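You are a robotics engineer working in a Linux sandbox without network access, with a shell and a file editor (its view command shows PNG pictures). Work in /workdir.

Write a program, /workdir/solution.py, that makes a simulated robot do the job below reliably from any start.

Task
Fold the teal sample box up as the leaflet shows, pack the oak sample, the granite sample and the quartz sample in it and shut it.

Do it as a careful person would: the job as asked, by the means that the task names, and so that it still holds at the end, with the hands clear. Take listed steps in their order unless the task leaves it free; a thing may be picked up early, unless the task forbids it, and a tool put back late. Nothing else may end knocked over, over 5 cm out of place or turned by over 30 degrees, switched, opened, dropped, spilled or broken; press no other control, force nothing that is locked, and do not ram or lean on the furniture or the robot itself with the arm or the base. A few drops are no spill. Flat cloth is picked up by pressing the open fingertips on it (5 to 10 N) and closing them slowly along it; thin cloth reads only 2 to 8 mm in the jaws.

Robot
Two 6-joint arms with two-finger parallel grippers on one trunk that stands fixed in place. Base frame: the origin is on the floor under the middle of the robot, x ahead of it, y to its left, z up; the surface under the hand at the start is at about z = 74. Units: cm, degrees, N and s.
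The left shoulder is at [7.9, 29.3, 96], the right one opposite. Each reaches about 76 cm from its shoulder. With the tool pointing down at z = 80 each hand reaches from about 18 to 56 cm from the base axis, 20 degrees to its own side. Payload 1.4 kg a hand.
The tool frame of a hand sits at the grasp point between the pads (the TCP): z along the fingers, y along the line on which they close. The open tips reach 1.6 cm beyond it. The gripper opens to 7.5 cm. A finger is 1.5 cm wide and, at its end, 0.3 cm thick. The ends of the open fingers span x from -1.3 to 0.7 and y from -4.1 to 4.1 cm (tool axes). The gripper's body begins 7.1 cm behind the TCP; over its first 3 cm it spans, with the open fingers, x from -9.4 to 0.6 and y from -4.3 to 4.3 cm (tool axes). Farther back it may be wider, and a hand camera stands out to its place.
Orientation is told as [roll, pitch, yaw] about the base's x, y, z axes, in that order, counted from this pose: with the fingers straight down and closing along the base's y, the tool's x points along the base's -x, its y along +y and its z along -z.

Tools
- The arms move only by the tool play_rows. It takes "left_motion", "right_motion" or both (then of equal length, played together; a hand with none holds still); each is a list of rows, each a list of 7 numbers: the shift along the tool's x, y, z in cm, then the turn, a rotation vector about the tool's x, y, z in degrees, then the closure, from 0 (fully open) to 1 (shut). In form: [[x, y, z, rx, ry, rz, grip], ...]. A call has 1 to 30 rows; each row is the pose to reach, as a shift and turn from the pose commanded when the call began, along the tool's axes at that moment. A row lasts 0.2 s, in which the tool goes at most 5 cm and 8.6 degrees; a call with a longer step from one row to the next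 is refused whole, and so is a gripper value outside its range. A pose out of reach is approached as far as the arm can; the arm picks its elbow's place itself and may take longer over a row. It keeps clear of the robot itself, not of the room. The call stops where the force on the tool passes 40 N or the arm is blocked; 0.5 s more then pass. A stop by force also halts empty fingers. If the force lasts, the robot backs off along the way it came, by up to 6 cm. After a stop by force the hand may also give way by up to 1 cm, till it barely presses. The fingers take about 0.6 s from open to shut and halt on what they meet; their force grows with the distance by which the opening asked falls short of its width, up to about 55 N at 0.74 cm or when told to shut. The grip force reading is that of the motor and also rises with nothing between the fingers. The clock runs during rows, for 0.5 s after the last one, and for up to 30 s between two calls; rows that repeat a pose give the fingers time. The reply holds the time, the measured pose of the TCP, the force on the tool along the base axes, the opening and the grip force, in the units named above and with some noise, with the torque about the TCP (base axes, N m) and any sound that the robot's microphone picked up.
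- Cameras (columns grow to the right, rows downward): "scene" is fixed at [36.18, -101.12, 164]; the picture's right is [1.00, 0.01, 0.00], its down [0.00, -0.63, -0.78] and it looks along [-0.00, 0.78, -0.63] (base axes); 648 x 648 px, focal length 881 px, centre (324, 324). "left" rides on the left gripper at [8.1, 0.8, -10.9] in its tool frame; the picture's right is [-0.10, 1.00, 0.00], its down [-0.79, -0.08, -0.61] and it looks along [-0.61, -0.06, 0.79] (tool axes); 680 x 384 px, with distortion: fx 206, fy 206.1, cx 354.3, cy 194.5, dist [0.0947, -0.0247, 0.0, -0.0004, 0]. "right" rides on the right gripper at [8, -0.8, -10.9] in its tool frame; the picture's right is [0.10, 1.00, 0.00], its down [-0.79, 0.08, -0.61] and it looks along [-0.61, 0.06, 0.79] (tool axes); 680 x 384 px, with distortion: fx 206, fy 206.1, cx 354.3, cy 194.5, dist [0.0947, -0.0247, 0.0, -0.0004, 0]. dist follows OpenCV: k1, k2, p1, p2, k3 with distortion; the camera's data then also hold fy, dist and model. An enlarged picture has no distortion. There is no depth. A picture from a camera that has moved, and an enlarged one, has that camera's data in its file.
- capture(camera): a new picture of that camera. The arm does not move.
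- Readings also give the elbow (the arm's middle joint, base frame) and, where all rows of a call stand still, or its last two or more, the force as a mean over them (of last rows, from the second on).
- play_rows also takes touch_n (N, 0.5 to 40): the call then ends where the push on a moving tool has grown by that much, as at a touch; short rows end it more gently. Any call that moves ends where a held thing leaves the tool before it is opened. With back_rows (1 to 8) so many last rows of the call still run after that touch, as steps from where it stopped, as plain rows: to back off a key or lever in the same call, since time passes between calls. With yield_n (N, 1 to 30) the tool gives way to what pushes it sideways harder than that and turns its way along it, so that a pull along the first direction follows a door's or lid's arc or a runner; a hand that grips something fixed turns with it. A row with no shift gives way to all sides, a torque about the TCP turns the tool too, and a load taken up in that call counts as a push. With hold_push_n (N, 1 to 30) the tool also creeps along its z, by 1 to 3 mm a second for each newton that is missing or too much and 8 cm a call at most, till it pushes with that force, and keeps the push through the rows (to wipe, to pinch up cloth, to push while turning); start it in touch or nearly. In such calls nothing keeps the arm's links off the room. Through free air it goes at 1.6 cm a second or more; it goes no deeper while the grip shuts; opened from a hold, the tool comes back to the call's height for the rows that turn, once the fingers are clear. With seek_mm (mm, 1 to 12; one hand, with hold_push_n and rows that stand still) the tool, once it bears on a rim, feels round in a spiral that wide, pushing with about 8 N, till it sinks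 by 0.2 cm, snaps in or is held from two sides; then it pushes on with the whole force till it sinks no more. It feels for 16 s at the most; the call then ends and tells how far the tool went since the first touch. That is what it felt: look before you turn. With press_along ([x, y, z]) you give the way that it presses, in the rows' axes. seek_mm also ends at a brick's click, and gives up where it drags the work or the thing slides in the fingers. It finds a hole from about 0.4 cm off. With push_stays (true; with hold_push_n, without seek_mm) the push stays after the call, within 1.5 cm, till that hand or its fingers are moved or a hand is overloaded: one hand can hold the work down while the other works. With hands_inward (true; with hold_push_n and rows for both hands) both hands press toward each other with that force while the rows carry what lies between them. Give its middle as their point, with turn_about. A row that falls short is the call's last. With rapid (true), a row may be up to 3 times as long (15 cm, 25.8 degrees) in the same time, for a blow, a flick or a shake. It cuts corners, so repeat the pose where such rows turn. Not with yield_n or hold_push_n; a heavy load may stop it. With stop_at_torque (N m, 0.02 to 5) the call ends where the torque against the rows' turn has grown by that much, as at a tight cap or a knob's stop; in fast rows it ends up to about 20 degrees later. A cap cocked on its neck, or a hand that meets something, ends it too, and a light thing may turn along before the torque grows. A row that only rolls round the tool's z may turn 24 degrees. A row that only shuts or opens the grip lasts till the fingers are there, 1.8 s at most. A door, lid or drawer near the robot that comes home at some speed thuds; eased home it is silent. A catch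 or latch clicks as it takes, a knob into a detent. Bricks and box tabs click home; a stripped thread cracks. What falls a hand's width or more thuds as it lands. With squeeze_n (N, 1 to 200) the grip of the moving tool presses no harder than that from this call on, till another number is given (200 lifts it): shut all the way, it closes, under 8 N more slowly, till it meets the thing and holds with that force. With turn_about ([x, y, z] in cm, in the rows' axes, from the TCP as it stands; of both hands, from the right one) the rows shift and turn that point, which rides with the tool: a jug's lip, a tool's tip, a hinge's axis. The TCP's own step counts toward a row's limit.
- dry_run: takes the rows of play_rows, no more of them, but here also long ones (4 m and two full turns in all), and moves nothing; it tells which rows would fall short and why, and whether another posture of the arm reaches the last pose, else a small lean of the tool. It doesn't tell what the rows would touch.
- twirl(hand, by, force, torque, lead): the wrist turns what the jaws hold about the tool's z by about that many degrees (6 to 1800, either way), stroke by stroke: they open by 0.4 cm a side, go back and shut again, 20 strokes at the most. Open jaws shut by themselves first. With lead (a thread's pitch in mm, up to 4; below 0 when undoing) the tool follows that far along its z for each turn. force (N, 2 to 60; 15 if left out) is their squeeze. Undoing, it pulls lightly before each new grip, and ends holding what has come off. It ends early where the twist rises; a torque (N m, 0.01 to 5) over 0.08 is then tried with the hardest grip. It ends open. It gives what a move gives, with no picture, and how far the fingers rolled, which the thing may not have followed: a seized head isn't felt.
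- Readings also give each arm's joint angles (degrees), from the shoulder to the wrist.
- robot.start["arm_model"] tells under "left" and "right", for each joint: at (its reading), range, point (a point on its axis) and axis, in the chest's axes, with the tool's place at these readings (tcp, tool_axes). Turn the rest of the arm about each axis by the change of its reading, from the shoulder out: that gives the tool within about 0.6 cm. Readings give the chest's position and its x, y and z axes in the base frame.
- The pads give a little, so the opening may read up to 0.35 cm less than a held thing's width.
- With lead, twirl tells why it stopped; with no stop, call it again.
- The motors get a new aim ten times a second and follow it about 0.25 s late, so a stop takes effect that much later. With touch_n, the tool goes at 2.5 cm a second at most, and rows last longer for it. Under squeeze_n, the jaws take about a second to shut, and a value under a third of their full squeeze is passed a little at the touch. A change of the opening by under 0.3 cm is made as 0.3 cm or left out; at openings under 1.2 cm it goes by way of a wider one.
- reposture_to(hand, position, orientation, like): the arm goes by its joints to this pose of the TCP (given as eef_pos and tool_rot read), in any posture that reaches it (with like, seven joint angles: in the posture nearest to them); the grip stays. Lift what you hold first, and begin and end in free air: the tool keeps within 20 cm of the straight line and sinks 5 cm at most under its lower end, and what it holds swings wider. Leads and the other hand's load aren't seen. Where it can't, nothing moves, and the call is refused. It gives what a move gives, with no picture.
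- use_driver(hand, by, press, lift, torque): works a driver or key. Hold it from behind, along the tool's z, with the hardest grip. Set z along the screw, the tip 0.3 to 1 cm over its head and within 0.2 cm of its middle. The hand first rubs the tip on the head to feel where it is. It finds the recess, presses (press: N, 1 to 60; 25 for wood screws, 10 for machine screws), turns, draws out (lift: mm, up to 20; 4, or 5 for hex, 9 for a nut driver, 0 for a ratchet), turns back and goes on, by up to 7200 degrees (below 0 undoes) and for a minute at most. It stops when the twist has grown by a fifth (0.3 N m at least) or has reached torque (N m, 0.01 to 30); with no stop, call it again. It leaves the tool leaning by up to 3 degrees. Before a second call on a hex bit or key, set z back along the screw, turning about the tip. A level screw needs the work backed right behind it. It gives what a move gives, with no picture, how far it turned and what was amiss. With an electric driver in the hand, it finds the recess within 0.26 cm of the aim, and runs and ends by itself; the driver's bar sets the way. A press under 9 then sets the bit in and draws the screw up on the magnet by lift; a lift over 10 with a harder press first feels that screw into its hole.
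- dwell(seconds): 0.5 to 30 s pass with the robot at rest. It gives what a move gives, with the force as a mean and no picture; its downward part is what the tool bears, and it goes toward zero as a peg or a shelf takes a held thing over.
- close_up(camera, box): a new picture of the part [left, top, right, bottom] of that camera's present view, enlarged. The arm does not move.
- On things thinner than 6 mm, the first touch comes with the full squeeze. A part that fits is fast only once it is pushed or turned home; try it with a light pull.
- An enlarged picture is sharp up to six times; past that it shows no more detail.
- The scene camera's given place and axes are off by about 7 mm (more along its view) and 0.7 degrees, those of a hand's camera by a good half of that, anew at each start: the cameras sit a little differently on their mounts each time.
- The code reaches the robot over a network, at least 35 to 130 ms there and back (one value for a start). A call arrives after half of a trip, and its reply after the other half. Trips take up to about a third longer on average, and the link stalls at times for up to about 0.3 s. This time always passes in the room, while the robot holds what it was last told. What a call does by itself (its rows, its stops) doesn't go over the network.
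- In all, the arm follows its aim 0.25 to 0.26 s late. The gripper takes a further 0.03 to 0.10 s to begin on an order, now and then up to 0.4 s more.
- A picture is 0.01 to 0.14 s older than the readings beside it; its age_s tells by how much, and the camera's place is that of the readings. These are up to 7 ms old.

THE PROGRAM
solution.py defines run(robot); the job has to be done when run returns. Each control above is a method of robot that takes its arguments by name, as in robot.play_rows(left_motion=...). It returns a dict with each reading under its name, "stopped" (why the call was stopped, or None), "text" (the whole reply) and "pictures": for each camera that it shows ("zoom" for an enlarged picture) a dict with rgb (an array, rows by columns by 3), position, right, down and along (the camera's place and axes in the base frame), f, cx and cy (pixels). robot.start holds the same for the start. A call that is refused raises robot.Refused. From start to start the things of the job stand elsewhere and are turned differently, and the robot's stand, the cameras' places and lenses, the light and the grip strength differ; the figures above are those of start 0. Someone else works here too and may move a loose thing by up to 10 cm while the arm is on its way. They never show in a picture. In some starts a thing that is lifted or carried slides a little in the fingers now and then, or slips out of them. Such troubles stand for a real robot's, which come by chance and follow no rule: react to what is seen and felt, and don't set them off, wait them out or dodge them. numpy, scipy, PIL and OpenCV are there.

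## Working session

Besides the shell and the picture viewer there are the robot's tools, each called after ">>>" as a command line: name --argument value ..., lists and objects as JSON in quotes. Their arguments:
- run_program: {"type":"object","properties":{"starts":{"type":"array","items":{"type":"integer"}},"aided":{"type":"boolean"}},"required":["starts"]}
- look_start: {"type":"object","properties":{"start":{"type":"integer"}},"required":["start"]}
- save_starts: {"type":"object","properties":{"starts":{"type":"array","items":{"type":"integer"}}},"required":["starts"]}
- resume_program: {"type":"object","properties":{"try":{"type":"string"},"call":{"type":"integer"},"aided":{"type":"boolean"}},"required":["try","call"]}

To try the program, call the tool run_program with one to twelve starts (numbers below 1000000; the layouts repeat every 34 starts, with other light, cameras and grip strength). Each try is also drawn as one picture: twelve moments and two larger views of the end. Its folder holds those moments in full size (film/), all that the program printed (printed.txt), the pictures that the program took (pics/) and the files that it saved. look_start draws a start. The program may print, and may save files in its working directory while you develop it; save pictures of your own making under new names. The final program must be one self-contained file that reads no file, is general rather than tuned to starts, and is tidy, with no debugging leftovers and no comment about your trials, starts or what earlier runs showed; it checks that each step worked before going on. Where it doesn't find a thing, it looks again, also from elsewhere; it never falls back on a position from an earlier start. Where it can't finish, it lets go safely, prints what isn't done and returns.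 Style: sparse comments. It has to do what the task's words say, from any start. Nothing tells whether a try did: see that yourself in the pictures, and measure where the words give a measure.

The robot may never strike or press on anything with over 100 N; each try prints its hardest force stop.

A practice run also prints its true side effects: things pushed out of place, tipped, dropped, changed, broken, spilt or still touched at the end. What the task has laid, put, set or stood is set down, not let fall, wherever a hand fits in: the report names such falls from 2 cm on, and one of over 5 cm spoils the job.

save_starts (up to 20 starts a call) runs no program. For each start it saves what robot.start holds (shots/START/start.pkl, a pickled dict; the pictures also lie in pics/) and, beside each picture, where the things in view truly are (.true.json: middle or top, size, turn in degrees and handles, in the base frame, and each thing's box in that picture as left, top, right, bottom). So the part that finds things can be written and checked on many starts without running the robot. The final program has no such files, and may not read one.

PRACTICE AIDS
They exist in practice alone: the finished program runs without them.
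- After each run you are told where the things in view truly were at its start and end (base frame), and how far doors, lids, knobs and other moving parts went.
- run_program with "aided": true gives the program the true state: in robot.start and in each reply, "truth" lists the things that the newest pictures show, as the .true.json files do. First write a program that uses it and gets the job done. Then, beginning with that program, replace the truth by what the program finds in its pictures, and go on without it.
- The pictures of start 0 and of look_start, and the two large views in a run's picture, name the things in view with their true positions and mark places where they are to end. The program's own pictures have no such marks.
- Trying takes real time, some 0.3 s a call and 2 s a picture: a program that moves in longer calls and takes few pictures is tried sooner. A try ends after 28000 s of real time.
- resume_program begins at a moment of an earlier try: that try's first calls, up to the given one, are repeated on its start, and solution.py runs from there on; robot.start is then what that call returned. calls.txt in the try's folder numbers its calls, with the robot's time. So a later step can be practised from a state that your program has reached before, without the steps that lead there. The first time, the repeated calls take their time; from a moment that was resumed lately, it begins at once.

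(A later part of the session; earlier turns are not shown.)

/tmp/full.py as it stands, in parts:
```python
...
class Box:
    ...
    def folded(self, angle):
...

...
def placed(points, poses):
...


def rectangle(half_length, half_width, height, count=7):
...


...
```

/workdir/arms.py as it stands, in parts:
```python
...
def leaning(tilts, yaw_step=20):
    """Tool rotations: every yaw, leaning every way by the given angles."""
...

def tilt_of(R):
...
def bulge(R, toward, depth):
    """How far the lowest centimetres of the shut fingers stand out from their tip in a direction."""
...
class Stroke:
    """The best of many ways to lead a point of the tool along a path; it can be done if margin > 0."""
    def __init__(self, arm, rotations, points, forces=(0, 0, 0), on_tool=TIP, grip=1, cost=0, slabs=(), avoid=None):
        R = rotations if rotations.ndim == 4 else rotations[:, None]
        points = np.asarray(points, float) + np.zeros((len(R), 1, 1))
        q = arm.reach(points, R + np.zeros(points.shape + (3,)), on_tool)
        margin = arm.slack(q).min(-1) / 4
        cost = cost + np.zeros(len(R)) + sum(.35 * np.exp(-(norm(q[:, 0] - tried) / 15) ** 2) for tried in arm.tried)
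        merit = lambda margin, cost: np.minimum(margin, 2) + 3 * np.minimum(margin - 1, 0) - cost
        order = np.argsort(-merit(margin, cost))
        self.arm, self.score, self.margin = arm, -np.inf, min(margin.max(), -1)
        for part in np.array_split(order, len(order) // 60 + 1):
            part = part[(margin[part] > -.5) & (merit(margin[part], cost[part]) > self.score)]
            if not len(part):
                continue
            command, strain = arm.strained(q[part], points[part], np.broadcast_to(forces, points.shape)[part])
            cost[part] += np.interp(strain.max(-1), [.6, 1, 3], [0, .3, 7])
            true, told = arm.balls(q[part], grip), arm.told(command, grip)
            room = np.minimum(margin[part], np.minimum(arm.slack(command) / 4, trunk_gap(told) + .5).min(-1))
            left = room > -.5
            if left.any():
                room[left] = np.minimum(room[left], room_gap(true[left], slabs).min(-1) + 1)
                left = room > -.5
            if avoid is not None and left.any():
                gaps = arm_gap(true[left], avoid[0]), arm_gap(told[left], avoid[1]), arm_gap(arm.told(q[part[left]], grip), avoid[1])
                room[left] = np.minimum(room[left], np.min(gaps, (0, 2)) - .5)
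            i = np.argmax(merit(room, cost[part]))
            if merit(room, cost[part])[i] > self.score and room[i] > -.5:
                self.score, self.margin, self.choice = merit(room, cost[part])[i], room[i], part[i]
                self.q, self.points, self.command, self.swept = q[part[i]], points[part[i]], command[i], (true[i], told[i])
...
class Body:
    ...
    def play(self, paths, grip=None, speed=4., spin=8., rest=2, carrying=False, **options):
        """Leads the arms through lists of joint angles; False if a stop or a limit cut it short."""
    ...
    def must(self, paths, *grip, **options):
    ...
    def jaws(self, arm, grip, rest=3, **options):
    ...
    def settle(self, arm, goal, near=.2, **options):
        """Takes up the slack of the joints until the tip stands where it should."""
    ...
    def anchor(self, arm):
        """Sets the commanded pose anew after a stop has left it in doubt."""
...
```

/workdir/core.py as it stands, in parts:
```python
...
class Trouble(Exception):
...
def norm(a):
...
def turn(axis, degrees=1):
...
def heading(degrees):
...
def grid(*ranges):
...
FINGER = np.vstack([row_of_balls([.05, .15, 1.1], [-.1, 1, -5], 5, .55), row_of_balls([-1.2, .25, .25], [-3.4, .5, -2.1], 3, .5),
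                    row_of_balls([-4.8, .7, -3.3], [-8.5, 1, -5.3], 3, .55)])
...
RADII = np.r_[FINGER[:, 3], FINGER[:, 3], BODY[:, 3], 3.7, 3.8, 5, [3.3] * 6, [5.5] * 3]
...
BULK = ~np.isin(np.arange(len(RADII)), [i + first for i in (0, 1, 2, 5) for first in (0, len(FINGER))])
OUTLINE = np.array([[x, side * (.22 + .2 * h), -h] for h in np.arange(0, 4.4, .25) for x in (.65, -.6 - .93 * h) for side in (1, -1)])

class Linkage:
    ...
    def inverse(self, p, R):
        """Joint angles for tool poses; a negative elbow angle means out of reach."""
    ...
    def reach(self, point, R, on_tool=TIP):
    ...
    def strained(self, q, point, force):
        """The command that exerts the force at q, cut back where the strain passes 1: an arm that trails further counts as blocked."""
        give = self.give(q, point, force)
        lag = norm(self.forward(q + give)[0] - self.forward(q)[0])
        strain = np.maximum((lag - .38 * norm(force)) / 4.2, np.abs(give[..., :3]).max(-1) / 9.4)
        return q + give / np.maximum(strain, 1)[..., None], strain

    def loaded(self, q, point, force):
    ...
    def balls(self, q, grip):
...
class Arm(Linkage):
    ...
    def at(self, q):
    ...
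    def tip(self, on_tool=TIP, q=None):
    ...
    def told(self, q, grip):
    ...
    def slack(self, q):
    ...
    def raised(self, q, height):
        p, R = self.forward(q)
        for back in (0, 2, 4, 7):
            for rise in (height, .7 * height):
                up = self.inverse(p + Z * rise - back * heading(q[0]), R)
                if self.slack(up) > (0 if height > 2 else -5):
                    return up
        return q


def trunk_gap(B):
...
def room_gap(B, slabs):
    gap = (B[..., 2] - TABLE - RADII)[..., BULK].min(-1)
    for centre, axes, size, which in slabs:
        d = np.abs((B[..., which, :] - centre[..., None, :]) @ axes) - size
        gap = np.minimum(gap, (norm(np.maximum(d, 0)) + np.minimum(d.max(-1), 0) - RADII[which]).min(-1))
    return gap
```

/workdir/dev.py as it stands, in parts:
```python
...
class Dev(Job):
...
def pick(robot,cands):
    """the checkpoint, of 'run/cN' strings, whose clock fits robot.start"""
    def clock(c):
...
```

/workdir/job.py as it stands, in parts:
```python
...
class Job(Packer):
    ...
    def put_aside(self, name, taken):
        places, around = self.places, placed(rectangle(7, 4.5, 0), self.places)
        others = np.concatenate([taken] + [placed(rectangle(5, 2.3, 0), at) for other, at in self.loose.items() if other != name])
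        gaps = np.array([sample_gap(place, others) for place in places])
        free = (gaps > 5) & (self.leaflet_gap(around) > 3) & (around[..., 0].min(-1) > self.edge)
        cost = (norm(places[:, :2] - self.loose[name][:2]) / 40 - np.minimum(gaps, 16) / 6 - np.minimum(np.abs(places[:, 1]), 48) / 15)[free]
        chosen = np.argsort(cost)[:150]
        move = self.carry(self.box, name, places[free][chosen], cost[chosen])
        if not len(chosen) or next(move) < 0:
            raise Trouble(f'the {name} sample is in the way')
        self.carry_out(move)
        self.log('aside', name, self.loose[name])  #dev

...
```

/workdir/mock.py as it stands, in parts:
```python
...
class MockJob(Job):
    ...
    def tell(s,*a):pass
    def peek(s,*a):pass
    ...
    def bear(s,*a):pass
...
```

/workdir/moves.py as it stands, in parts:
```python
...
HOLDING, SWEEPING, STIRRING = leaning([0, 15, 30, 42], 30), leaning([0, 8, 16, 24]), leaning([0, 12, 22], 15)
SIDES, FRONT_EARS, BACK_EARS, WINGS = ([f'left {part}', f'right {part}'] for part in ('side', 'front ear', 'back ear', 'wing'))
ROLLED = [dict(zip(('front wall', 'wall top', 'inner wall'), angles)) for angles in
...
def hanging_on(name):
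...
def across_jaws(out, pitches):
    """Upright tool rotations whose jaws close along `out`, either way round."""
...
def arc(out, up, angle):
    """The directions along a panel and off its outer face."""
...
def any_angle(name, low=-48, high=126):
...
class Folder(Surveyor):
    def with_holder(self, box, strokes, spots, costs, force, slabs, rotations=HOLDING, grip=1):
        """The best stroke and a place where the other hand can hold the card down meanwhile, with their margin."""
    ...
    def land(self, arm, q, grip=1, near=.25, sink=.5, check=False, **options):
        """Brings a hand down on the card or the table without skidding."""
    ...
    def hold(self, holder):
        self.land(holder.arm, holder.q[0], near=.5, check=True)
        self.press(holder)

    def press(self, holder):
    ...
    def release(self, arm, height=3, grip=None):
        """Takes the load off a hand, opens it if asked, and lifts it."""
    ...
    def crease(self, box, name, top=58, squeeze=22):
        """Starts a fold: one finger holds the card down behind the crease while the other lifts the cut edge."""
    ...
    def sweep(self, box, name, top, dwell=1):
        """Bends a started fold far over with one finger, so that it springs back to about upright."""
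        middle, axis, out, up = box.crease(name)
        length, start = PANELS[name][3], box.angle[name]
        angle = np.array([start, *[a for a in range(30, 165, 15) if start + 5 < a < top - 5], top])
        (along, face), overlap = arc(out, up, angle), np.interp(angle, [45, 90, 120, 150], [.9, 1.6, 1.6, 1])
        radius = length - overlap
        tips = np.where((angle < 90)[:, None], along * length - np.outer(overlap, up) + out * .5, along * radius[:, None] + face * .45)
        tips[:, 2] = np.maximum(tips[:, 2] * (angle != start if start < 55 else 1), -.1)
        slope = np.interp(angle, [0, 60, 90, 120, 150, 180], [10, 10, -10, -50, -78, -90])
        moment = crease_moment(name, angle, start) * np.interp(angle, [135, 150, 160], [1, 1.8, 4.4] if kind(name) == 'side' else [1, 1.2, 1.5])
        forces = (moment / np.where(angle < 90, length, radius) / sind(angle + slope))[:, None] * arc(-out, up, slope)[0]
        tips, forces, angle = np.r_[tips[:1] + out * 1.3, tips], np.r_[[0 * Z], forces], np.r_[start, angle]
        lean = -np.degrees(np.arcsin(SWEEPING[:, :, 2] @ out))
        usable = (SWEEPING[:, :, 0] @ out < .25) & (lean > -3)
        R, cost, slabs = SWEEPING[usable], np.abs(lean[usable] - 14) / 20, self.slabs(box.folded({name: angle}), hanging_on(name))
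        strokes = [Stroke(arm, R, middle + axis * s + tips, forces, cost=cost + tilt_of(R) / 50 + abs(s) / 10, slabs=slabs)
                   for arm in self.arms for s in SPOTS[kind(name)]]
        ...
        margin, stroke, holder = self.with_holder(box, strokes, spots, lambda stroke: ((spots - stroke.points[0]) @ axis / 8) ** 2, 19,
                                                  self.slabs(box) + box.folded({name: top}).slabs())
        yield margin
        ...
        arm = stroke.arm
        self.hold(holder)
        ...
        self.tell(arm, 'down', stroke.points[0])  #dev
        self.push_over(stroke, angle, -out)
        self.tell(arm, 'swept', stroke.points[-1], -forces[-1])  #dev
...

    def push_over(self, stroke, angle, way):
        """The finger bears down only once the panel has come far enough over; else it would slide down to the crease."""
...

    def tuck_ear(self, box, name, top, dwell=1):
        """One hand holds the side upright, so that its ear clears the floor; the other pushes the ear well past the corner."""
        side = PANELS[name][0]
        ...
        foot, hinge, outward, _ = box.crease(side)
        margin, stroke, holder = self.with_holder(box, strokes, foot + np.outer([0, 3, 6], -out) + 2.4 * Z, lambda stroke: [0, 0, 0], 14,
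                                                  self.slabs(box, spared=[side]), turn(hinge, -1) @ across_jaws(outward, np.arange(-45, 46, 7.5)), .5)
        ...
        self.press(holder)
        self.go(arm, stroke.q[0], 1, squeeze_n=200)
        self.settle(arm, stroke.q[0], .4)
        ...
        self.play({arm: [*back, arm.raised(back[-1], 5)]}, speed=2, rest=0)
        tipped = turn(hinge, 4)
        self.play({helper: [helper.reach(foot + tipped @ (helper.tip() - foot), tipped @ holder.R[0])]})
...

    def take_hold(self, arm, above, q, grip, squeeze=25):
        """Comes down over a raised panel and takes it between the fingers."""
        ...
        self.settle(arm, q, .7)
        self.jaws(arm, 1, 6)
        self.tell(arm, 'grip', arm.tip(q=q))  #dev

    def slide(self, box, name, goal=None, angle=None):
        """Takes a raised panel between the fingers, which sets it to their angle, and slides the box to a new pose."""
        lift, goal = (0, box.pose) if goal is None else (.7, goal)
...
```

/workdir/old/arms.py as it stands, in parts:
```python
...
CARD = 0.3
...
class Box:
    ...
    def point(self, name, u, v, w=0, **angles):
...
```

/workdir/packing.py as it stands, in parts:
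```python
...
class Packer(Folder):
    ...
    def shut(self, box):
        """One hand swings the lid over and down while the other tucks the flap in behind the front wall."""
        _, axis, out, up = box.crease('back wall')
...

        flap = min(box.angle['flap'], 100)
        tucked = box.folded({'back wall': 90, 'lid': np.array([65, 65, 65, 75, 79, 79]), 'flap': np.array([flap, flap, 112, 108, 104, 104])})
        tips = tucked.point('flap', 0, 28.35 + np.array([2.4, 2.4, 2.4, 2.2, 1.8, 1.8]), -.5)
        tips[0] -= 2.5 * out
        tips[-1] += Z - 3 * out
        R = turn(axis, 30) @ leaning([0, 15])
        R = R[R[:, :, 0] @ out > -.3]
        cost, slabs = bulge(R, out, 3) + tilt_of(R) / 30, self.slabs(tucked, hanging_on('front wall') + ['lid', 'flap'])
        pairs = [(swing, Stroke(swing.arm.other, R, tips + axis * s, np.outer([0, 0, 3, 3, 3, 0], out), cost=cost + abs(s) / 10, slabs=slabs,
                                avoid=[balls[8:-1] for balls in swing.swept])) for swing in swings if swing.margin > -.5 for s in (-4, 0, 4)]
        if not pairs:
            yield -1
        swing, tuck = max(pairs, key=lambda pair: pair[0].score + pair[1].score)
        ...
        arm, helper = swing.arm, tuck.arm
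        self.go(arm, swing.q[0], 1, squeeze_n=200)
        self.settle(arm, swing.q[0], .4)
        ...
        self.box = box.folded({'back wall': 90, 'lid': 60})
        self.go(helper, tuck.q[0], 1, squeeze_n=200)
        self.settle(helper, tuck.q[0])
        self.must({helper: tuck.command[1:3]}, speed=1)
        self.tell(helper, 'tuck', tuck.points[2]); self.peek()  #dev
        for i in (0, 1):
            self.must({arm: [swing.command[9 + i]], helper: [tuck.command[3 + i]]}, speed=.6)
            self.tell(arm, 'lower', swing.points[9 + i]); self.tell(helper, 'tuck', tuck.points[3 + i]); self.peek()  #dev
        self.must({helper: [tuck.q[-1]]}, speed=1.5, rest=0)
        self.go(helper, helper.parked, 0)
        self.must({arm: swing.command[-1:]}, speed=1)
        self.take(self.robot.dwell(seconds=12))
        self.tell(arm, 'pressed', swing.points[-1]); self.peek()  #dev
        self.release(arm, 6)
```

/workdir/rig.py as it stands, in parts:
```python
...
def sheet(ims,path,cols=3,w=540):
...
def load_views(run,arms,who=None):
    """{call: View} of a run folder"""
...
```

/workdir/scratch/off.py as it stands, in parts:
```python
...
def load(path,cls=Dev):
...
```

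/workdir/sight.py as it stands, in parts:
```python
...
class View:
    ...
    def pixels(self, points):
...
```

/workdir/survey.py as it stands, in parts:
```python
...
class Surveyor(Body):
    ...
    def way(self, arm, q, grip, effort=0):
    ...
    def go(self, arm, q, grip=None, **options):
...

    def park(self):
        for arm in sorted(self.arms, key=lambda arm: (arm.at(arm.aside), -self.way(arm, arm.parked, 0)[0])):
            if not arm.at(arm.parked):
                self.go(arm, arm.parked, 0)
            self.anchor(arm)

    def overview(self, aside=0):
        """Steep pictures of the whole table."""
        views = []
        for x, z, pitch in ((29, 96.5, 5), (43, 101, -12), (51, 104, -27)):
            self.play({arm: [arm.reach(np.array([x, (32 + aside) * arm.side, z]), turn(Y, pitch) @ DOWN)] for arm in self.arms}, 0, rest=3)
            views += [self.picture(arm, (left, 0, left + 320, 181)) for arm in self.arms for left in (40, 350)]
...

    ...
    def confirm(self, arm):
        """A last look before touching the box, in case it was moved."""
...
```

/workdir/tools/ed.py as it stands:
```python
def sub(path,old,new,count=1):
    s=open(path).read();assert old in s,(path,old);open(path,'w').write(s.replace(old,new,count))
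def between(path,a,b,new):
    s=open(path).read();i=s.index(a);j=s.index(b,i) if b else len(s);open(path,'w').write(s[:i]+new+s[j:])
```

```bash
cd /workdir
cat > /tmp/e2.py <<'E'
import sys;sys.path.insert(0,'/workdir/tools')
from ed import *
sub('core.py',"OUTLINE = np.array(","""BONES = np.array([(i + first, j + first) for first in (0, len(FINGER)) for i, j in ((0, 4), (0, 5), (5, 7), (7, 10))] + [(31, 34)]).T
OUTLINE = np.array(""")
between('core.py',"        d = np.abs((B[..., which, :] - centre","    return gap","""        local = (B - centre[..., None, :]) @ axes
        d = np.abs(local[..., which, :]) - size
        a, b = (local[..., ends[which[BONES].all(0)], :] for ends in BONES)
        share = a[..., 2] / (a[..., 2] - b[..., 2] + 1e-9)
        pierced = np.where(np.abs(share - .5) < .5, (np.abs(a + share[..., None] * (b - a)) - size)[..., :2].max(-1) - .5, np.inf)
        gap = np.minimum(gap, np.minimum(pierced.min(-1), (norm(np.maximum(d, 0)) + np.minimum(d.max(-1), 0) - RADII[which]).min(-1)))
""")
between('core.py',"        for back in (0, 2, 4, 7):","        return q\n","""        for back, rise in product((0, 2, -1.5, 4, -3, 7), (height, .7 * height)):
            up = self.inverse(p + Z * rise - back * heading(q[0]), R)
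            if height <= 2 or self.slack(up) > 0 and trunk_gap(self.told(up, .5)) > 0:
                return up
""")
sub('arms.py',"trunk_gap(told) + .5).min(-1))","trunk_gap(told) + .2).min(-1))")
sub('arms.py',"room_gap(true[left], slabs).min(-1) + 1)","room_gap(true[left], slabs).min(-1) + .6)")
sub('arms.py',"self.arm, self.score, self.margin = arm, -np.inf,","self.arm, self.grip, self.score, self.margin = arm, grip, -np.inf,")
between('survey.py',"    def park(self):","    def overview(","""    def park(self):
        for _ in range(4):
            with suppress(Trouble):
                for arm in sorted(self.arms, key=lambda arm: (arm.at(arm.aside), -self.way(arm, arm.parked, 0)[0])):
                    if not arm.at(arm.parked):
                        self.go(arm, arm.parked, 0)
                    self.anchor(arm)
                return
        raise Trouble('the arms cannot be drawn back')

""")
# sweep
sub('moves.py',"np.interp(angle, [45, 90, 120, 150], [.9, 1.6, 1.6, 1])","np.interp(angle, [45, 90, 120, 150], [.9, 1.4, 1.4, 1])")
sub('moves.py',"slope = np.interp(angle, [0, 60, 90, 120, 150, 180], [10, 10, -10, -50, -78, -90])","slope = np.interp(angle, [60, 90, 170], [10, -5, -88])")
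sub('moves.py',"self.push_over(stroke, angle, -out)","self.push_over(stroke, name, angle)")
between('moves.py',"    def push_over(","    def tuck_ear(",'''    def push_over(self, stroke, name, angle):
        """Follows the panel in stages: a finger that ran ahead would slip off its edge, one that trailed would slide down to the crease."""
        middle, _, out, up = self.box.crease(name)
        arm, (along, face), extra, first = stroke.arm, arc(out, up, angle), np.zeros(2), 1
        fading = np.interp(angle, [135, 160], [1, .3])[:, None]

        def command():
            return stroke.command + fading * (arm.reach(stroke.points - extra[0] * face - extra[1] * along, stroke.R) - stroke.q)
        for i in np.flatnonzero(angle >= 90):
            for _ in range(4):
                self.must({arm: command()[min(first, i):i + 1]}, speed=1.5, rest=0)
                behind, radius, first = (arm.tip() - middle) @ face[i] - .45, (arm.tip() - middle) @ along[i], i + 1
                error = np.array([behind, radius - (stroke.points[i] - middle) @ along[i]])
                self.tell(arm, 'gate', angle[i], error)  #dev
                if radius < 1:
                    raise Trouble('the finger slid down to the crease')
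                if (error < [.3, .6]).all() or angle[i] > 135:
                    break
                extra += np.clip(error + [.3, 0], 0, 1.2)

''')
sub('moves.py',"self.land(holder.arm, holder.q[0], near=.5, check=True)","self.land(holder.arm, holder.q[0], holder.grip, .5, check=True)")
sub('moves.py','''"""One hand holds the side upright, so that its ear clears the floor; the other pushes the ear well past the corner."""''',
'''"""One hand pushes the ear well past the corner. The other holds the box; a side that is still loose, upright, so that the ear clears the floor."""''')
between('moves.py',"        margin, stroke, holder = self.with_holder(box, strokes, foot +","        self.go(arm, stroke.q[0], 1, squeeze_n=200)","""        if name in FRONT_EARS:
            spots, rotations = foot + np.outer([0, 3, 6], -out) + 2.4 * Z, turn(hinge, -1) @ across_jaws(outward, np.arange(-45, 46, 7.5))
            hold = spots, lambda stroke: [0, 0, 0], 14, self.slabs(box, spared=[side]), rotations, .5
        else:
            spots = box.point('floor', *grid((-4, 0, 4), (-1, 3, 7, 12, 17)).T, CARD / 2)
            hold = spots, lambda stroke: norm(spots - middle) / 12, 20, self.slabs(box) + box.folded({name: 90}).slabs(), STRADDLING, 0
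        margin, stroke, holder = self.with_holder(box, strokes, *hold)
        yield margin
        self.stirred, self.likely = [any_angle(name)], [{name: 92}, {name: 102}]
        arm, helper, held = stroke.arm, holder.arm, holder.q[0]
        if name in FRONT_EARS:
            self.take_hold(helper, helper.raised(held, 3.6), held, .5)
            self.press(holder)
        else:
            self.hold(holder)
""")
between('moves.py',"        tipped = turn(hinge, 4)","    def take_hold(","""        if name in FRONT_EARS:
            tipped = turn(hinge, 4)
            self.play({helper: [helper.reach(foot + tipped @ (helper.tip() - foot), tipped @ holder.R[0])]})
        self.release(helper, 4, holder.grip)

""")
sub('moves.py',"SIDES, FRONT_EARS,","STRADDLING = (leaning([0], 15)[:, None] @ turn(Y, np.arange(-30, 31, 10))).reshape(-1, 3, 3)\nSIDES, FRONT_EARS,")
sub('moves.py',"""        self.jaws(arm, 1, 6)
        self.tell(arm, 'grip', arm.tip(q=q))  #dev
""","""        self.jaws(arm, 1, 6)
        self.tell(arm, 'grip', arm.tip(q=q))  #dev
        if arm.width < .1:
            raise Trouble('the fingers missed the card')
""")
sub('job.py',"np.minimum(np.abs(places[:, 1]), 48) / 15)[free]","np.minimum(np.abs(places[:, 1]), 48) / 15\n                - np.minimum(places[:, 0], 30) / 4)[free]")
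# shut: backstop
between('packing.py',"        flap = min(box.angle['flap'], 100)","        if not pairs:","""        flap = min(box.angle['flap'], 100)
        tucked = box.folded({'back wall': 90, 'lid': np.array([65, 65, 65, 65, 75, 79, 79]), 'flap': np.array([flap] * 3 + [112, 108, 104, 104])})
        tips = tucked.point('flap', 0, 28.35 + np.array([2.4, 2.4, 2.4, 2.4, 2.2, 1.8, 1.8]), -.5)
        tips[0] = box.point('floor', 0, -9.1, -.15)
        tips[1] -= 2.5 * out
        tips[-1] += Z - 3 * out
        R = turn(axis, 30) @ leaning([0, 15])
        R = R[R[:, :, 0] @ out > -.3]
        cost, slabs = bulge(R, out, 3) + tilt_of(R) / 30, self.slabs(tucked, hanging_on('front wall') + ['lid', 'flap'])
        pairs = [(swing, Stroke(swing.arm.other, R, tips + axis * s, np.outer([0, 0, 0, 3, 3, 3, 0], out), cost=cost + abs(s) / 10, slabs=slabs,
                                avoid=[balls[8:-1] for balls in swing.swept])) for swing in swings if swing.margin > -.5 for s in (-4, 0, 4)]
""")
between('packing.py',"        self.go(arm, swing.q[0], 1, squeeze_n=200)","        self.must({helper: [tuck.q[-1]]}","""        self.go(helper, helper.raised(tuck.q[0] + tuck.q[1] - tuck.q[2], 5), 1, squeeze_n=200)
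        self.land(helper, tuck.q[0], sink=2.5, check=True)
        self.go(arm, swing.q[0], 1, squeeze_n=200)
        self.settle(arm, swing.q[0], .4)
        self.must({arm: swing.command[1:9]}, speed=2)
        self.tell(arm, 'swung', swing.points[8]); self.peek()  #dev
        self.box = box.folded({'back wall': 90, 'lid': 60})
        self.must({helper: [helper.now, tuck.q[0] + tuck.q[1] - tuck.q[2], tuck.q[1]]}, speed=2)
        self.settle(helper, tuck.q[1])
        self.confirm(helper)
        self.must({helper: tuck.command[2:4]}, speed=1)
        self.tell(helper, 'tuck', tuck.points[3]); self.peek()  #dev
        for i in (0, 1):
            self.must({arm: [swing.command[9 + i]], helper: [tuck.command[4 + i]]}, speed=.6)
            self.tell(arm, 'lower', swing.points[9 + i]); self.tell(helper, 'tuck', tuck.points[4 + i]); self.peek()  #dev
""")
sub('packing.py','''"""One hand swings the lid over and down while the other tucks the flap in behind the front wall."""''','''"""One hand swings the lid over and down. The other first keeps the box from sliding, then tucks the flap in behind the front wall."""''')
E
python /tmp/e2.py; cat tools/mockall.sh; cat mock.py
```

```text
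export OMP_NUM_THREADS=1 OPENBLAS_NUM_THREADS=1
cd /workdir; seq 0 33 | xargs -P2 -n1 timeout 200 python mock.py > scratch/mock.txt 2>&1; sort -n scratch/mock.txt
"""dev: kinematic mock of the whole job.  python mock.py layouts..."""
from rig import *
from job import *
import sys
class Mock:
    def __init__(s,n):
        s.start=pickle.load(open(f'/workdir/shots/{n}/start.pkl','rb'));s.r=dict(s.start);s.r['text']='';s.r['stopped']=None;s.calls=0;s.arm={h:Arm(h,s.start) for h in('left','right')};s.bad=[];s.pinch=False
    def play_rows(s,**kw):
        s.calls+=1
        for h,a in s.arm.items():
            m=kw.get(h+'_motion')
            if m:
                p=np.array(s.r[h+'_eef_pos']);R=Rotation.from_euler('xyz',s.r[h+'_tool_rot'],degrees=True).as_matrix()@DOWN;m=np.array(m)
                P,Q=p+m[:,:3]@R.T,R@turn(m[:,3:6]);q=a.inverse(P,Q);g=trunk_gap(a.balls(q,m[-1,6])).min()
                if a.slack(q).min()<-5 or g<-.3:s.bad.append('%s slack %.0f trunk %.1f'%(h,a.slack(q).min(),g))
                s.r[h+'_eef_pos']=list(P[-1]);s.r[h+'_tool_rot']=list(to_rpy(Q[-1]));s.r[h+'_gripper_width']=7.5*(1-m[-1,6]) or (.9 if s.pinch else 6.9)
        return dict(s.r)
    def __getattr__(s,n):return lambda **k:dict(s.r)
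class MockJob(Job):
    verbose=0;slow=0
    def log(s,*a):
        if s.verbose:print('  %4.0f'%(time.time()-s.t),*a)
        if a[0].startswith(('route','trouble')):s.story.append(a[0]+' '+' '.join(map(str,a[1:])))
    def tell(s,*a):pass
    def peek(s,*a):pass
    def mark(s,*a):pass
    def confirm(s,arm):pass
    def bear(s,*a):pass
    def check_grip(s,a):pass
    def glance(s,a,n,g):return g
    def find_samples(s,n):pass
    def survey(s):s.park();s.stirred=[]
    def carry_out(s,move):
        L=move.gi_frame.f_locals;op=move.__name__;name=L.get('name');top=L.get('top');
        s.robot.pinch=op=='roll';super().carry_out(move);b=s.box
        if op=='crease':b.angle[name]=21
        if op in('sweep','tuck_ear'):
            b.angle[name]=.635*(top-16)+2
            if kind(name)=='side':b.angle.update({e:-35 for e in hanging_on(name)[1:]})
        if op=='square':b.angle[name]=91
        if op=='tuck_ear' and 'front' in name:b.angle[PANELS[name][0]]=91
        if op=='roll':s.clicked=s.pressed=True;b.angle.update({'front wall':90,'wall top':90,'inner wall':90})
        if op=='latch':s.clicked=s.pressed=True;b.angle.update({'wall top':90,'inner wall':90})
        if op=='lift_lid':b.angle.update({'back wall':8,'lid':5})
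        if op=='shut':b.angle.update({'back wall':90,'lid':90})
        s.box=Box(b.pose,b.angle)
        s.story.append({'slide':'(%.0f,%.0f,%.0f)'%tuple(b.pose),'carry':'carry-%s'%name}.get(op,op[:2]+'-'+''.join(w[0] for w in (name or'').split())))
        s.story+=['!'+x for x in s.robot.bad];s.robot.bad.clear()
def play(n,verbose=0):
    W=pickle.load(open('/workdir/scratch/worlds.pkl','rb'))[n];j=MockJob(Mock(n));j.t=time.time();j.verbose=verbose;j.story=[]
    j.box=Box(W['box']);j.leaflet=W['leaflet'];j.edge=W['edge'];j.loose=dict(W['samples'])
    p=grid(np.arange(24,62,3),np.arange(-57,64,3),(0,90));j.places=p[p[:,1]<max(46,W['samples']['oak'][1]+2)]
    j.play({a:[a.parked] for a in j.arms})
    try:j.finish();end='ok'
    except Trouble as t:end='FAILED '+str(t)
    print(n,end,'%.0fs'%(time.time()-j.t),' '.join(j.story),flush=True)
if __name__=='__main__':
    for n in sys.argv[1:]:
        if n!='v':play(int(n),'v' in sys.argv)
```

```bash
cd /workdir; cat > /tmp/e3.py <<'E'
import sys;sys.path.insert(0,'/workdir/tools')
from ed import *
between('packing.py',"        flap = min(box.angle['flap'], 100)","        if not pairs:","""        flap = min(box.angle['flap'], 100)
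        tucked = box.folded({'back wall': 90, 'lid': np.array([65, 65, 65, 75, 79, 79]), 'flap': np.array([flap, flap, 112, 108, 104, 104])})
        tips = tucked.point('flap', 0, 28.35 + np.array([2.4, 2.4, 2.4, 2.2, 1.8, 1.8]), -.5) + np.outer([-2.5, 0, 0, 0, 0, -3], out)
        tips = np.r_[box.point('floor', 0, [-11.5, -8.9, -8.9], [1, .8, -.15]), tips]
        forces = np.r_[np.outer([0, 0, -7], Z), np.outer([0, 0, 3, 3, 3, 0], out)]
        tips[-1] += Z
        R = turn(axis, 30) @ leaning([0, 15])
        R = R[R[:, :, 0] @ out > -.3]
        cost = bulge(R, out, 3) + tilt_of(R) / 30
        slabs = self.slabs(tucked.folded({'lid': 75, 'flap': 108}), hanging_on('front wall') + ['lid', 'flap'])
        pairs = [(swing, Stroke(swing.arm.other, R, tips + axis * s, forces, cost=cost + abs(s) / 10, slabs=slabs,
                                avoid=[balls[8:-1] for balls in swing.swept])) for swing in swings if swing.margin > -.5 for s in (-4, 0, 4)]
""")
between('packing.py',"        self.go(helper, helper.raised(tuck.q[0] +","        self.must({helper: [tuck.q[-1]]}","""        self.go(helper, tuck.q[0], 1, squeeze_n=200)
        self.settle(helper, tuck.q[0])
        self.confirm(helper)
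        self.must({helper: tuck.command[1:3]}, speed=1)
        self.go(arm, swing.q[0], 1, squeeze_n=200)
        self.settle(arm, swing.q[0], .4)
        self.must({arm: swing.command[1:9]}, speed=2)
        self.tell(arm, 'swung', swing.points[8]); self.peek()  #dev
        self.box = box.folded({'back wall': 90, 'lid': 60})
        self.must({helper: tuck.q[[1, 0, 3]]}, speed=2)
        self.settle(helper, tuck.q[3])
        self.confirm(helper)
        self.must({helper: tuck.command[4:6]}, speed=1)
        self.tell(helper, 'tuck', tuck.points[5]); self.peek()  #dev
        for i in (0, 1):
            self.must({arm: [swing.command[9 + i]], helper: [tuck.command[6 + i]]}, speed=.6)
            self.tell(arm, 'lower', swing.points[9 + i]); self.tell(helper, 'tuck', tuck.points[6 + i]); self.peek()  #dev
""")
sub('mock.py',"    def bear(s,*a):pass","    def bear(s,*a):pass\n    def push_over(s,st,n,a):s.must({st.arm:st.command[1:]})")
E
python /tmp/e3.py; time bash tools/mockall.sh | cut -c1-330 | sed -E 's/carry-(.)[a-z]+/c\1/g'
```

```text
Still running in the background as job /tmp/bash_jobs.1000/d32c68a48ef9 (pid 11514).
```

```bash
cat /tmp/bash_jobs.1000/d32c68a48ef9/std*
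```

```text
real	13m50.969s
user	23m39.205s
sys	0m58.603s
0 ok 50s cr-rs sw-rs cr-ls sw-ls tu-rfe co cq (38,-3,8) tu-lfe cr-iw ro- tu-rbe (38,-3,2) tu-lbe cr-lw cr-rw sw-rw (35,-8,-10) sw-lw cr-f sw-f co cg cq li- sh-
1 ok 23s cr-ls cr-rs sw-rs sw-ls co (38,0,0) tu-lfe tu-rfe cr-iw ro- tu-lbe (36,0,2) tu-rbe cr-rw sw-rw (35,-8,-18) cr-lw sw-lw cr-f sw-f co cg cq li- sh-
2 ok 21s cr-rs sw-rs cq (39,0,22) cr-ls sw-ls tu-rfe cg (38,0,0) tu-lfe cr-iw ro- tu-lbe (36,0,2) tu-rbe cr-rw sw-rw (35,-8,-18) cr-lw sw-lw cr-f sw-f co cg cq li- sh-
3 ok 41s cr-ls cr-rs sw-rs sw-ls tu-rfe cg (38,-3,188) tu-lfe cr-iw ro- route gap -0.2  tu-rbe (38,-3,178) tu-lbe cr-lw sw-lw (35,5,206) cr-rw sw-rw cr-f sw-f co cg cq li- sh-
4 ok 24s cr-ls sw-ls cr-rs sw-rs tu-lfe co (40,0,8) tu-rfe cr-iw ro- tu-lbe (36,0,2) tu-rbe cr-rw sw-rw (35,-8,-18) cr-lw sw-lw cr-f sw-f co cg cq li- sh-
5 ok 16s cr-ls cr-rs sw-rs sw-ls tu-rfe (38,0,0) tu-lfe cr-iw ro- tu-lbe tu-rbe cr-lw cr-rw sw-rw sw-lw cr-f sw-f co cg (38,-2,-5) cq li- sh-
6 ok 19s cr-rs cr-ls sw-rs sw-ls tu-rfe cg (38,-3,188) tu-lfe cr-iw ro- route gap -0.2  tu-rbe (36,0,178) tu-lbe cr-lw sw-lw (35,8,198) cr-rw sw-rw cr-f sw-f co cg cq li- sh-
7 ok 25s cr-ls sw-ls cr-rs (39,0,22) sw-rs tu-rfe (41,0,0) tu-lfe cr-iw ro- tu-lbe (36,0,2) tu-rbe cr-rw sw-rw (35,-8,-26) cr-lw sw-lw cr-f sw-f co cg cq li- sh-
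8 ok 23s cr-ls cr-rs sw-rs sw-ls tu-rfe (38,0,0) tu-lfe cr-iw ro- tu-lbe co (36,0,2) tu-rbe cr-rw sw-rw (35,-8,-18) cr-lw sw-lw cr-f sw-f co cg cq li- sh-
9 ok 61s cr-ls cr-rs sw-ls (39,0,22) sw-rs tu-rfe (38,0,0) tu-lfe cr-iw ro- tu-lbe (36,0,2) tu-rbe cr-lw cr-rw sw-rw (35,-8,-18) sw-lw cr-f sw-f co cg cq li- sh-
10 FAILED no place was found to work on the box 25s cr-iw (39,0,158) cr-ls sw-ls (40,0,150) cr-rs sw-rs cg (38,-3,188) tu-lfe (41,0,180) tu-rfe ro- tu-rbe (36,0,178) tu-lbe cr-lw sw-lw (35,8,206) cr-rw sw-rw cr-f sw-f
11 ok 25s cr-ls cr-rs sw-rs cg (39,0,-202) sw-ls tu-lfe cq (38,0,-180) tu-rfe cr-iw ro- tu-rbe (36,0,-182) tu-lbe cr-lw sw-lw (35,8,-162) cr-rw sw-rw cr-f sw-f co cg cq li- sh-
12 ok 25s cr-ls cr-rs sw-rs sw-ls tu-rfe cg (38,0,0) tu-lfe cr-iw ro- tu-lbe (36,0,2) tu-rbe cr-rw sw-rw (35,-8,-18) cr-lw sw-lw cr-f sw-f co cg cq li- sh-
13 ok 65s cr-rs sw-rs cr-ls sw-ls (38,0,0) tu-lfe tu-rfe cr-iw ro- tu-lbe (36,0,2) tu-rbe cr-lw cr-rw sw-rw (35,-8,-18) sw-lw cr-f sw-f co cg cq li- sh-
14 ok 59s cr-rs sw-rs cr-ls sw-ls tu-rfe co (38,0,0) tu-lfe cr-iw ro- tu-lbe (36,0,2) tu-rbe cr-lw cr-rw sw-rw (35,-8,-18) sw-lw cr-f sw-f co cg cq li- sh-
15 ok 21s cr-ls sw-ls cr-rs (39,0,22) sw-rs tu-rfe (38,0,0) tu-lfe cr-iw (39,5,10) ro- tu-rbe tu-lbe cr-rw sw-rw (35,-8,-18) cr-lw sw-lw cr-f sw-f co cg cq li- sh-
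16 ok 13s cr-rs sw-rs cr-ls sw-ls (38,-3,0) tu-lfe tu-rfe cr-iw ro- tu-lbe tu-rbe cr-lw sw-lw (35,-8,-3) cr-rw sw-rw cr-f sw-f co cg cq li- sh-
18 FAILED no place was found to work on the box 42s cg cr-iw (39,0,22) cr-rs sw-rs (40,0,37) cr-ls sw-ls (40,0,8) tu-rfe (41,0,-8) tu-lfe ro- tu-lbe (36,0,2) tu-rbe cr-rw sw-rw (34,-8,-26) cr-lw sw-lw cr-f sw-f
19 ok 22s cr-rs sw-rs cg cq (39,0,158) cr-ls sw-ls tu-lfe (38,0,180) tu-rfe cr-iw ro- tu-rbe (36,0,178) tu-lbe cr-lw sw-lw (35,8,198) cr-rw sw-rw cr-f sw-f co cg cq li- sh-
20 FAILED no place was found to work on the box 33s cr-ls sw-ls cr-rs sw-rs tu-lfe co (40,0,8) tu-rfe cr-iw ro- tu-lbe (36,-3,-12) tu-rbe cr-rw sw-rw (35,-11,-33) cr-lw sw-lw cr-f sw-f co cg
21 ok 30s cr-rs cr-ls sw-rs sw-ls tu-lfe co (40,0,8) tu-rfe cr-iw ro- tu-lbe (36,0,2) tu-rbe cr-rw sw-rw (35,-8,-18) cr-lw sw-lw cr-f sw-f co cg cq li- sh-
22 ok 61s cr-ls sw-ls cr-rs sw-rs co (38,0,0) tu-lfe tu-rfe cr-iw ro- tu-lbe (36,0,2) tu-rbe cr-lw cr-rw sw-rw (35,-8,-18) sw-lw cr-f sw-f co cg cq li- sh-
23 ok 81s cr-rs cr-f (39,0,22) sw-rs (40,0,37) cr-ls sw-ls (40,0,8) tu-rfe co (41,0,-15) tu-lfe cr-iw ro- route gap -0.0  tu-lbe (38,-3,2) tu-rbe cr-rw sw-rw (35,-11,-26) cr-lw sw-lw sw-f co cg cq li- sh-
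24 ok 61s cr-rs sw-rs cr-ls sw-ls tu-rfe cg (38,-3,-172) tu-lfe cr-iw ro- route gap -0.2  tu-rbe (36,0,-182) tu-lbe cr-rw cr-lw sw-lw (35,8,-162) sw-rw cr-f sw-f co cg cq li- sh-
25 ok 69s cr-rs cr-ls sw-rs co (39,0,158) sw-ls tu-lfe (38,0,180) tu-rfe cr-iw ro- tu-rbe (36,0,178) tu-lbe cr-rw cr-lw sw-lw (35,8,198) sw-rw cr-f sw-f co (38,2,185) cg cq li- sh-
26 ok 81s cr-ls sw-ls cr-rs cg (39,-3,-202) sw-rs tu-lfe (38,0,-180) tu-rfe cr-iw ro- tu-rbe (36,0,-182) tu-lbe cr-rw cr-lw sw-lw (35,8,-162) sw-rw cr-f sw-f co cg cq li- sh-
27 ok 64s co cr-f (39,0,22) cr-rs sw-rs (40,0,37) cr-ls sw-ls (40,0,8) tu-rfe (41,0,-8) tu-lfe cr-iw ro- tu-lbe (36,0,2) tu-rbe cr-rw sw-rw (34,-8,-26) cr-lw sw-lw sw-f co cg cq li- sh-
28 ok 34s cr-ls sw-ls cg cq (39,0,158) cr-rs sw-rs tu-lfe (38,0,180) tu-rfe cr-iw ro- tu-rbe (36,0,178) tu-lbe cr-lw sw-lw (35,8,198) cr-rw sw-rw cr-f sw-f co cg cq li- sh-
29 ok 37s cr-ls cr-rs sw-ls sw-rs tu-lfe (40,0,8) tu-rfe cr-iw ro- tu-lbe (36,0,2) tu-rbe cr-rw sw-rw (35,-8,-18) cr-lw sw-lw cr-f sw-f co cg cq li- sh-
30 FAILED no place was found to work on the box 33s cr-ls sw-ls cr-rs cg (39,0,22) sw-rs tu-rfe (41,0,0) tu-lfe cr-iw ro- tu-lbe (36,0,2) tu-rbe cr-rw sw-rw (35,-8,-26) cr-lw sw-lw cr-f sw-f co cg
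31 ok 51s cr-rs cr-ls sw-rs (39,-3,22) sw-ls (38,-3,0) tu-lfe tu-rfe cr-iw ro- tu-lbe tu-rbe cr-lw cr-rw sw-rw sw-lw cr-f sw-f co cg cq li- sh-
32 ok 38s cr-rs sw-rs (39,0,158) cr-ls sw-ls tu-lfe cq (38,0,180) tu-rfe cr-iw ro- tu-rbe (36,0,178) tu-lbe cr-lw sw-lw (35,8,198) cr-rw sw-rw cr-f sw-f co cg cq li- sh-
33 ok 91s cr-ls cr-rs sw-rs (39,-3,22) sw-ls tu-rfe co (38,0,0) tu-lfe cr-iw ro- tu-lbe (36,0,2) tu-rbe cr-lw cr-rw sw-rw (35,-8,-18) sw-lw cr-f sw-f co cg cq li- sh-
```

```bash
cd /workdir; (OMP_NUM_THREADS=1 timeout 400 python mock.py 17 v > /tmp/m17.txt 2>&1 &) ; python - <<'E'
import pickle,numpy as np
np.set_printoptions(precision=1,suppress=True,linewidth=200)
W=pickle.load(open('scratch/worlds.pkl','rb'))
for n in range(34):
    w=W[n];s=w['samples']
    d={k:np.hypot(v[0]-6,abs(v[1])-30) for k,v in s.items()}
    if max(d.values())>49:print(n,'edge %.0f'%w['edge'],'leaf',np.array(w['leaflet']),{k:(np.array(v),round(d[k],1)) for k,v in s.items() if d[k]>49})
E
sleep 240; tail -12 /tmp/m17.txt | cut -c1-220
```

```text
1 edge 24 leaf [ 67.8 -13.4  15.3] {'quartz': (array([ 55.3, -40.5,   8. ]), np.float64(50.4))}
2 edge 25 leaf [62.4  5.9  3.6] {'quartz': (array([ 57.8, -21. , -96. ]), np.float64(52.6))}
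3 edge 31 leaf [ 74.4   2.3 -12.5] {'oak': (array([ 54.8,  38.9, 132. ]), np.float64(49.6)), 'quartz': (array([ 61.7, -31.1,  11. ]), np.float64(55.7))}
4 edge 25 leaf [71.9  3.5 -5.4] {'oak': (array([55.4, 32.4, 36. ]), np.float64(49.5))}
6 edge 25 leaf [72.2  0.8 -8.2] {'granite': (array([  56.,  -32., -168.]), np.float64(50.0))}
7 edge 29 leaf [69.8 12.4  0.7] {'oak': (array([ 56.5,  40.4, -35. ]), np.float64(51.6))}
9 edge 19 leaf [67.2 -5.  -2.8] {'oak': (array([ 58.1,  39.3, -45. ]), np.float64(52.9)), 'quartz': (array([ 56.2, -25.7, 171. ]), np.float64(50.4))}
10 edge 29 leaf [78.6  5.4 -3.5] {'oak': (array([ 66.2,  42.7, 101. ]), np.float64(61.5)), 'quartz': (array([  61.4,  -46.9, -101. ]), np.float64(57.9))}
15 edge 25 leaf [ 68.7  12.8 -13.9] {'quartz': (array([ 57.1, -25.8, -97. ]), np.float64(51.3))}
17 edge 18 leaf [48.1 -1.1 -7.8] {'quartz': (array([ 54.7, -50.4,  96. ]), np.float64(52.8))}
18 edge 30 leaf [74.  11.8 -3.5] {'oak': (array([ 68.5,  42.4, -97. ]), np.float64(63.7)), 'quartz': (array([ 70.6, -18.6, 112. ]), np.float64(65.6))}
20 edge 34 leaf [ 74.2 -14.4 -10.2] {'quartz': (array([ 64.9, -45.1,  69. ]), np.float64(60.8))}
22 edge 20 leaf [63.6 -1.4  6.9] {'quartz': (array([ 50. , -55.7, -60. ]), np.float64(51.0))}
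26 edge 16 leaf [59.1 12.9  4.1] {'quartz': (array([  57.9,  -36.2, -156. ]), np.float64(52.3))}
27 edge 30 leaf [ 74.9 -20.    9. ] {'quartz': (array([ 56.4, -46.5, 145. ]), np.float64(53.0))}
29 edge 25 leaf [ 70.5   6.9 -12.5] {'quartz': (array([  56.4,  -30.9, -170. ]), np.float64(50.4))}
30 edge 29 leaf [75.5 -3.4  9.8] {'quartz': (array([  66.6,  -29.9, -113. ]), np.float64(60.6))}
```

```bash
cd /workdir; cat room.py; tail -12 /tmp/m17.txt | cut -c1-220
```

```text
from sight import *

# ---- Seeing the table and what lies on it

SAMPLES = 'oak', 'granite', 'quartz'
SAMPLE = np.array([5, 2.3, 1])
LEAFLET_LEAN, LEAFLET = 36, np.array([.4, 21, 16.4])
FINGER_HULL = np.array([(x, y, z) for x, z, thick in ((1, 2, .6), (-1, 2, .6), (1, -5.2, 2.8), (-10, -4.5, 2)) for y in (-.3, thick)])


def ramp(value, low, high):
    return np.clip((value - low) / (high - low), 0, 1).astype(np.float32)


def table_colour(views):
    pixels = np.concatenate([view.smooth[::4, ::4].reshape(-1, 3) for view in views]) + 4
    r, g, b = np.log(pixels).T
    return np.median(pixels[(r - b > .12) & (np.abs(g - (r + b) / 2) < .12) & (g > np.percentile(g, 25))], 0)


def materials(view):
    """How much each pixel of a hand's picture looks like each material."""
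    if not hasattr(view, 'materials'):
        r, g, b = np.log((view.smooth + 4) / view.arm.table_colour).transpose(2, 0, 1)
        teal = ramp(view.teal, .4, .8)
        plain = ramp(np.abs(g - (r + b) / 2), .25, .15) * (1 - teal)
        oak, grey, bright = ramp(r - b, .18, .35) * plain, ramp(b - r, .12, .24) * plain, ramp(g, -.3, .1)
        clear = np.ones_like(teal)
        p, R = view.arm.forward(view.reading + view.arm.offset)
        for side in (1, -1):
            outline = view.pixels(p + (FINGER_HULL + Y * view.width / 2) * [1, side, 1] @ R.T)[0]
            cv2.fillConvexPoly(clear, cv2.convexHull(outline.astype(np.int32)), 0)
        view.materials = dict(teal=teal, oak=oak, grey=grey, granite=grey * (1 - bright), quartz=grey * bright,
                              table=plain - oak - grey, clear=clear)
    return view.materials


def evidence(views, material, points, unseen=.3):
    """How much the points look like a material, judged mostly by the steep views."""
    total, weight = .005 * unseen, .005
    for view in views:
        pixels, layers = view.pixels(points)[0], materials(view)
        share = sample(layers['clear'], pixels) * ((view.at[2] - points[..., 2]) / norm(points - view.at)) ** 4
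        total, weight = total + share * sample(layers[material], pixels), weight + share
    return total / weight


def placed(points, poses):
    poses = np.asarray(poses, float)
    return points @ np.swapaxes(turn(Z, poses[..., 2]), -1, -2) + (poses * [1, 1, 0])[..., None, :]


def rectangle(half_length, half_width, height, count=7):
    s, t = np.linspace(-1, 1, count), np.linspace(-.6, .6, count // 2)
    return np.c_[np.r_[grid(s, (-1, 1)), grid((-1, 1), t)] * [half_length, half_width], np.full(2 * len(s) + 2 * len(t), TABLE + height)]


def search(views, pattern, poses, step, turning):
    """The pose in which a pattern of (weight, material, points) fits the views best, and its score."""
    def scores(poses):
        return sum(weight * evidence(views, material, placed(points, poses)).mean(-1) for weight, material, points in pattern)
    found, near = [], grid(*[(-1, -.5, 0, .5, 1)] * 3) * [1, 1, turning]
    for pose in poses[np.argsort(-scores(poses))[:3]]:
        for size in step * .55 ** np.arange(5):
            score = scores(pose + size * near)
            pose = pose + size * near[score >= score.max() - 1e-3].mean(0)
        found.append((score.max(), pose))
    return max(found, key=lambda f: f[0])


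def find_sample(views, name, poses, step=2, foot=0):
    top, around = rectangle(4.75, 2.05, foot + 2), rectangle(7, 4.3, foot + 1)
    pattern = [(.6, name, top), (.3, name, rectangle(3, 1, foot + 2, 5)), (.3, 'oak' if name == 'oak' else 'grey', top - 1.8 * Z),
               (-.5, name, rectangle(5.6, 2.9, foot + 2)), (.4, 'table', around), (.4, 'teal', around)]
    return search(views, pattern, poses, step, 10)


def find_leaflet(views):
    """The middle of its foot and the way it leans."""
    face = lambda up, across: grid(up, across) @ [[sind(LEAFLET_LEAN), 0, cosd(LEAFLET_LEAN)], Y] + TABLE * Z
    foot, ends = np.linspace(-20, 20, 13), (.5, 1.5, 2.5, 4)
    pattern = [(1, 'grey', face([.7], foot)), (-1, 'grey', face([0], foot) - 1.2 * X), (.5, 'grey', face(ends, (-20.3, 20.3))),
               (-.5, 'grey', face(ends, (-22, 22))), (-1, 'table', face((3, 7, 11), foot[1::2]))]
    return search(views, pattern, grid(np.arange(40, 90, 1.5), np.arange(-40, 41, 4), np.arange(-32, 33, 4)), 3, 2)


def find_table_edge(views):
    x = np.arange(16, 46, .5)
    points = grid(x, np.arange(-44, 45, 2), [TABLE]).reshape(len(x), -1, 3)
    votes = (evidence(views, 'table', points, 0) - evidence(views, 'grey', points, 0)).mean(1)
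    return x[np.argmin(np.cumsum(votes) - votes)] - .25


def find_places(views):
    """Poses in which a sample would lie well on the table."""
    places = grid(np.arange(24, 62, 3), np.arange(-63, 64, 3), (0, 90))
    around = placed(rectangle(7, 4.5, 0), places)
    return places[(evidence(views, 'table', around, 0) + evidence(views, 'teal', around, 0)).mean(-1) > .85]


def spread_over(box, spots=grid(np.arange(-13, 14, 3.25), np.arange(-17, 32, 3), [0]), rims=True):
    inner = [box.point(p.name, *spots[(spots @ p.normals.T < p.offsets).all(1)].T) for p in BLANK if p.teal]
    return np.concatenate(inner + [box.point(p.name, *p.rim[::4].T) for p in BLANK if rims])


def find_box(views, box, poses):
    return box.moved(search(views, [(1, 'teal', spread_over(box.moved([0, 0, 0]), rims=False))], poses, 3, 4)[1])
```

```bash
cd /workdir; (OMP_NUM_THREADS=1 timeout 400 python -u mock.py 17 v > /tmp/m17.txt 2>&1 &) ; grep -h "glance\|aside" runs/084_start21/log.txt | cut -c1-150; python - <<'E'
from dev import *
m,_,state,truth=pickle.load(open('runs/086_start21/c482.pkl','rb'))
V=load_views('runs/086_start21',state['arms'])
ims=[]
for n,pose in((454,[22.9,-21.3,88.7]),(471,[22.4,-23.4,100])):
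    v=V[n];im=v.rgb.copy()
    for p in v.pixels(placed(rectangle(5,2.3,2),pose))[0]:cv2.circle(im,tuple(int(x) for x in p),3,(255,0,0),-1)
    ims.append(im)
sheet(ims,'scratch/g.png',2,560)
E
```

```text
200 glance 1.48 oak [37.5 40.8 53.2] [0.1 0.1 1.1] [37.3, 40.2, 75.0]
214 glance 1.50 oak [33.3 51.2 -0.9] [0.3 0.2 0.9] [33.0, 50.4, 75.0]
220 aside oak [33.3 51.2 -0.9]
```

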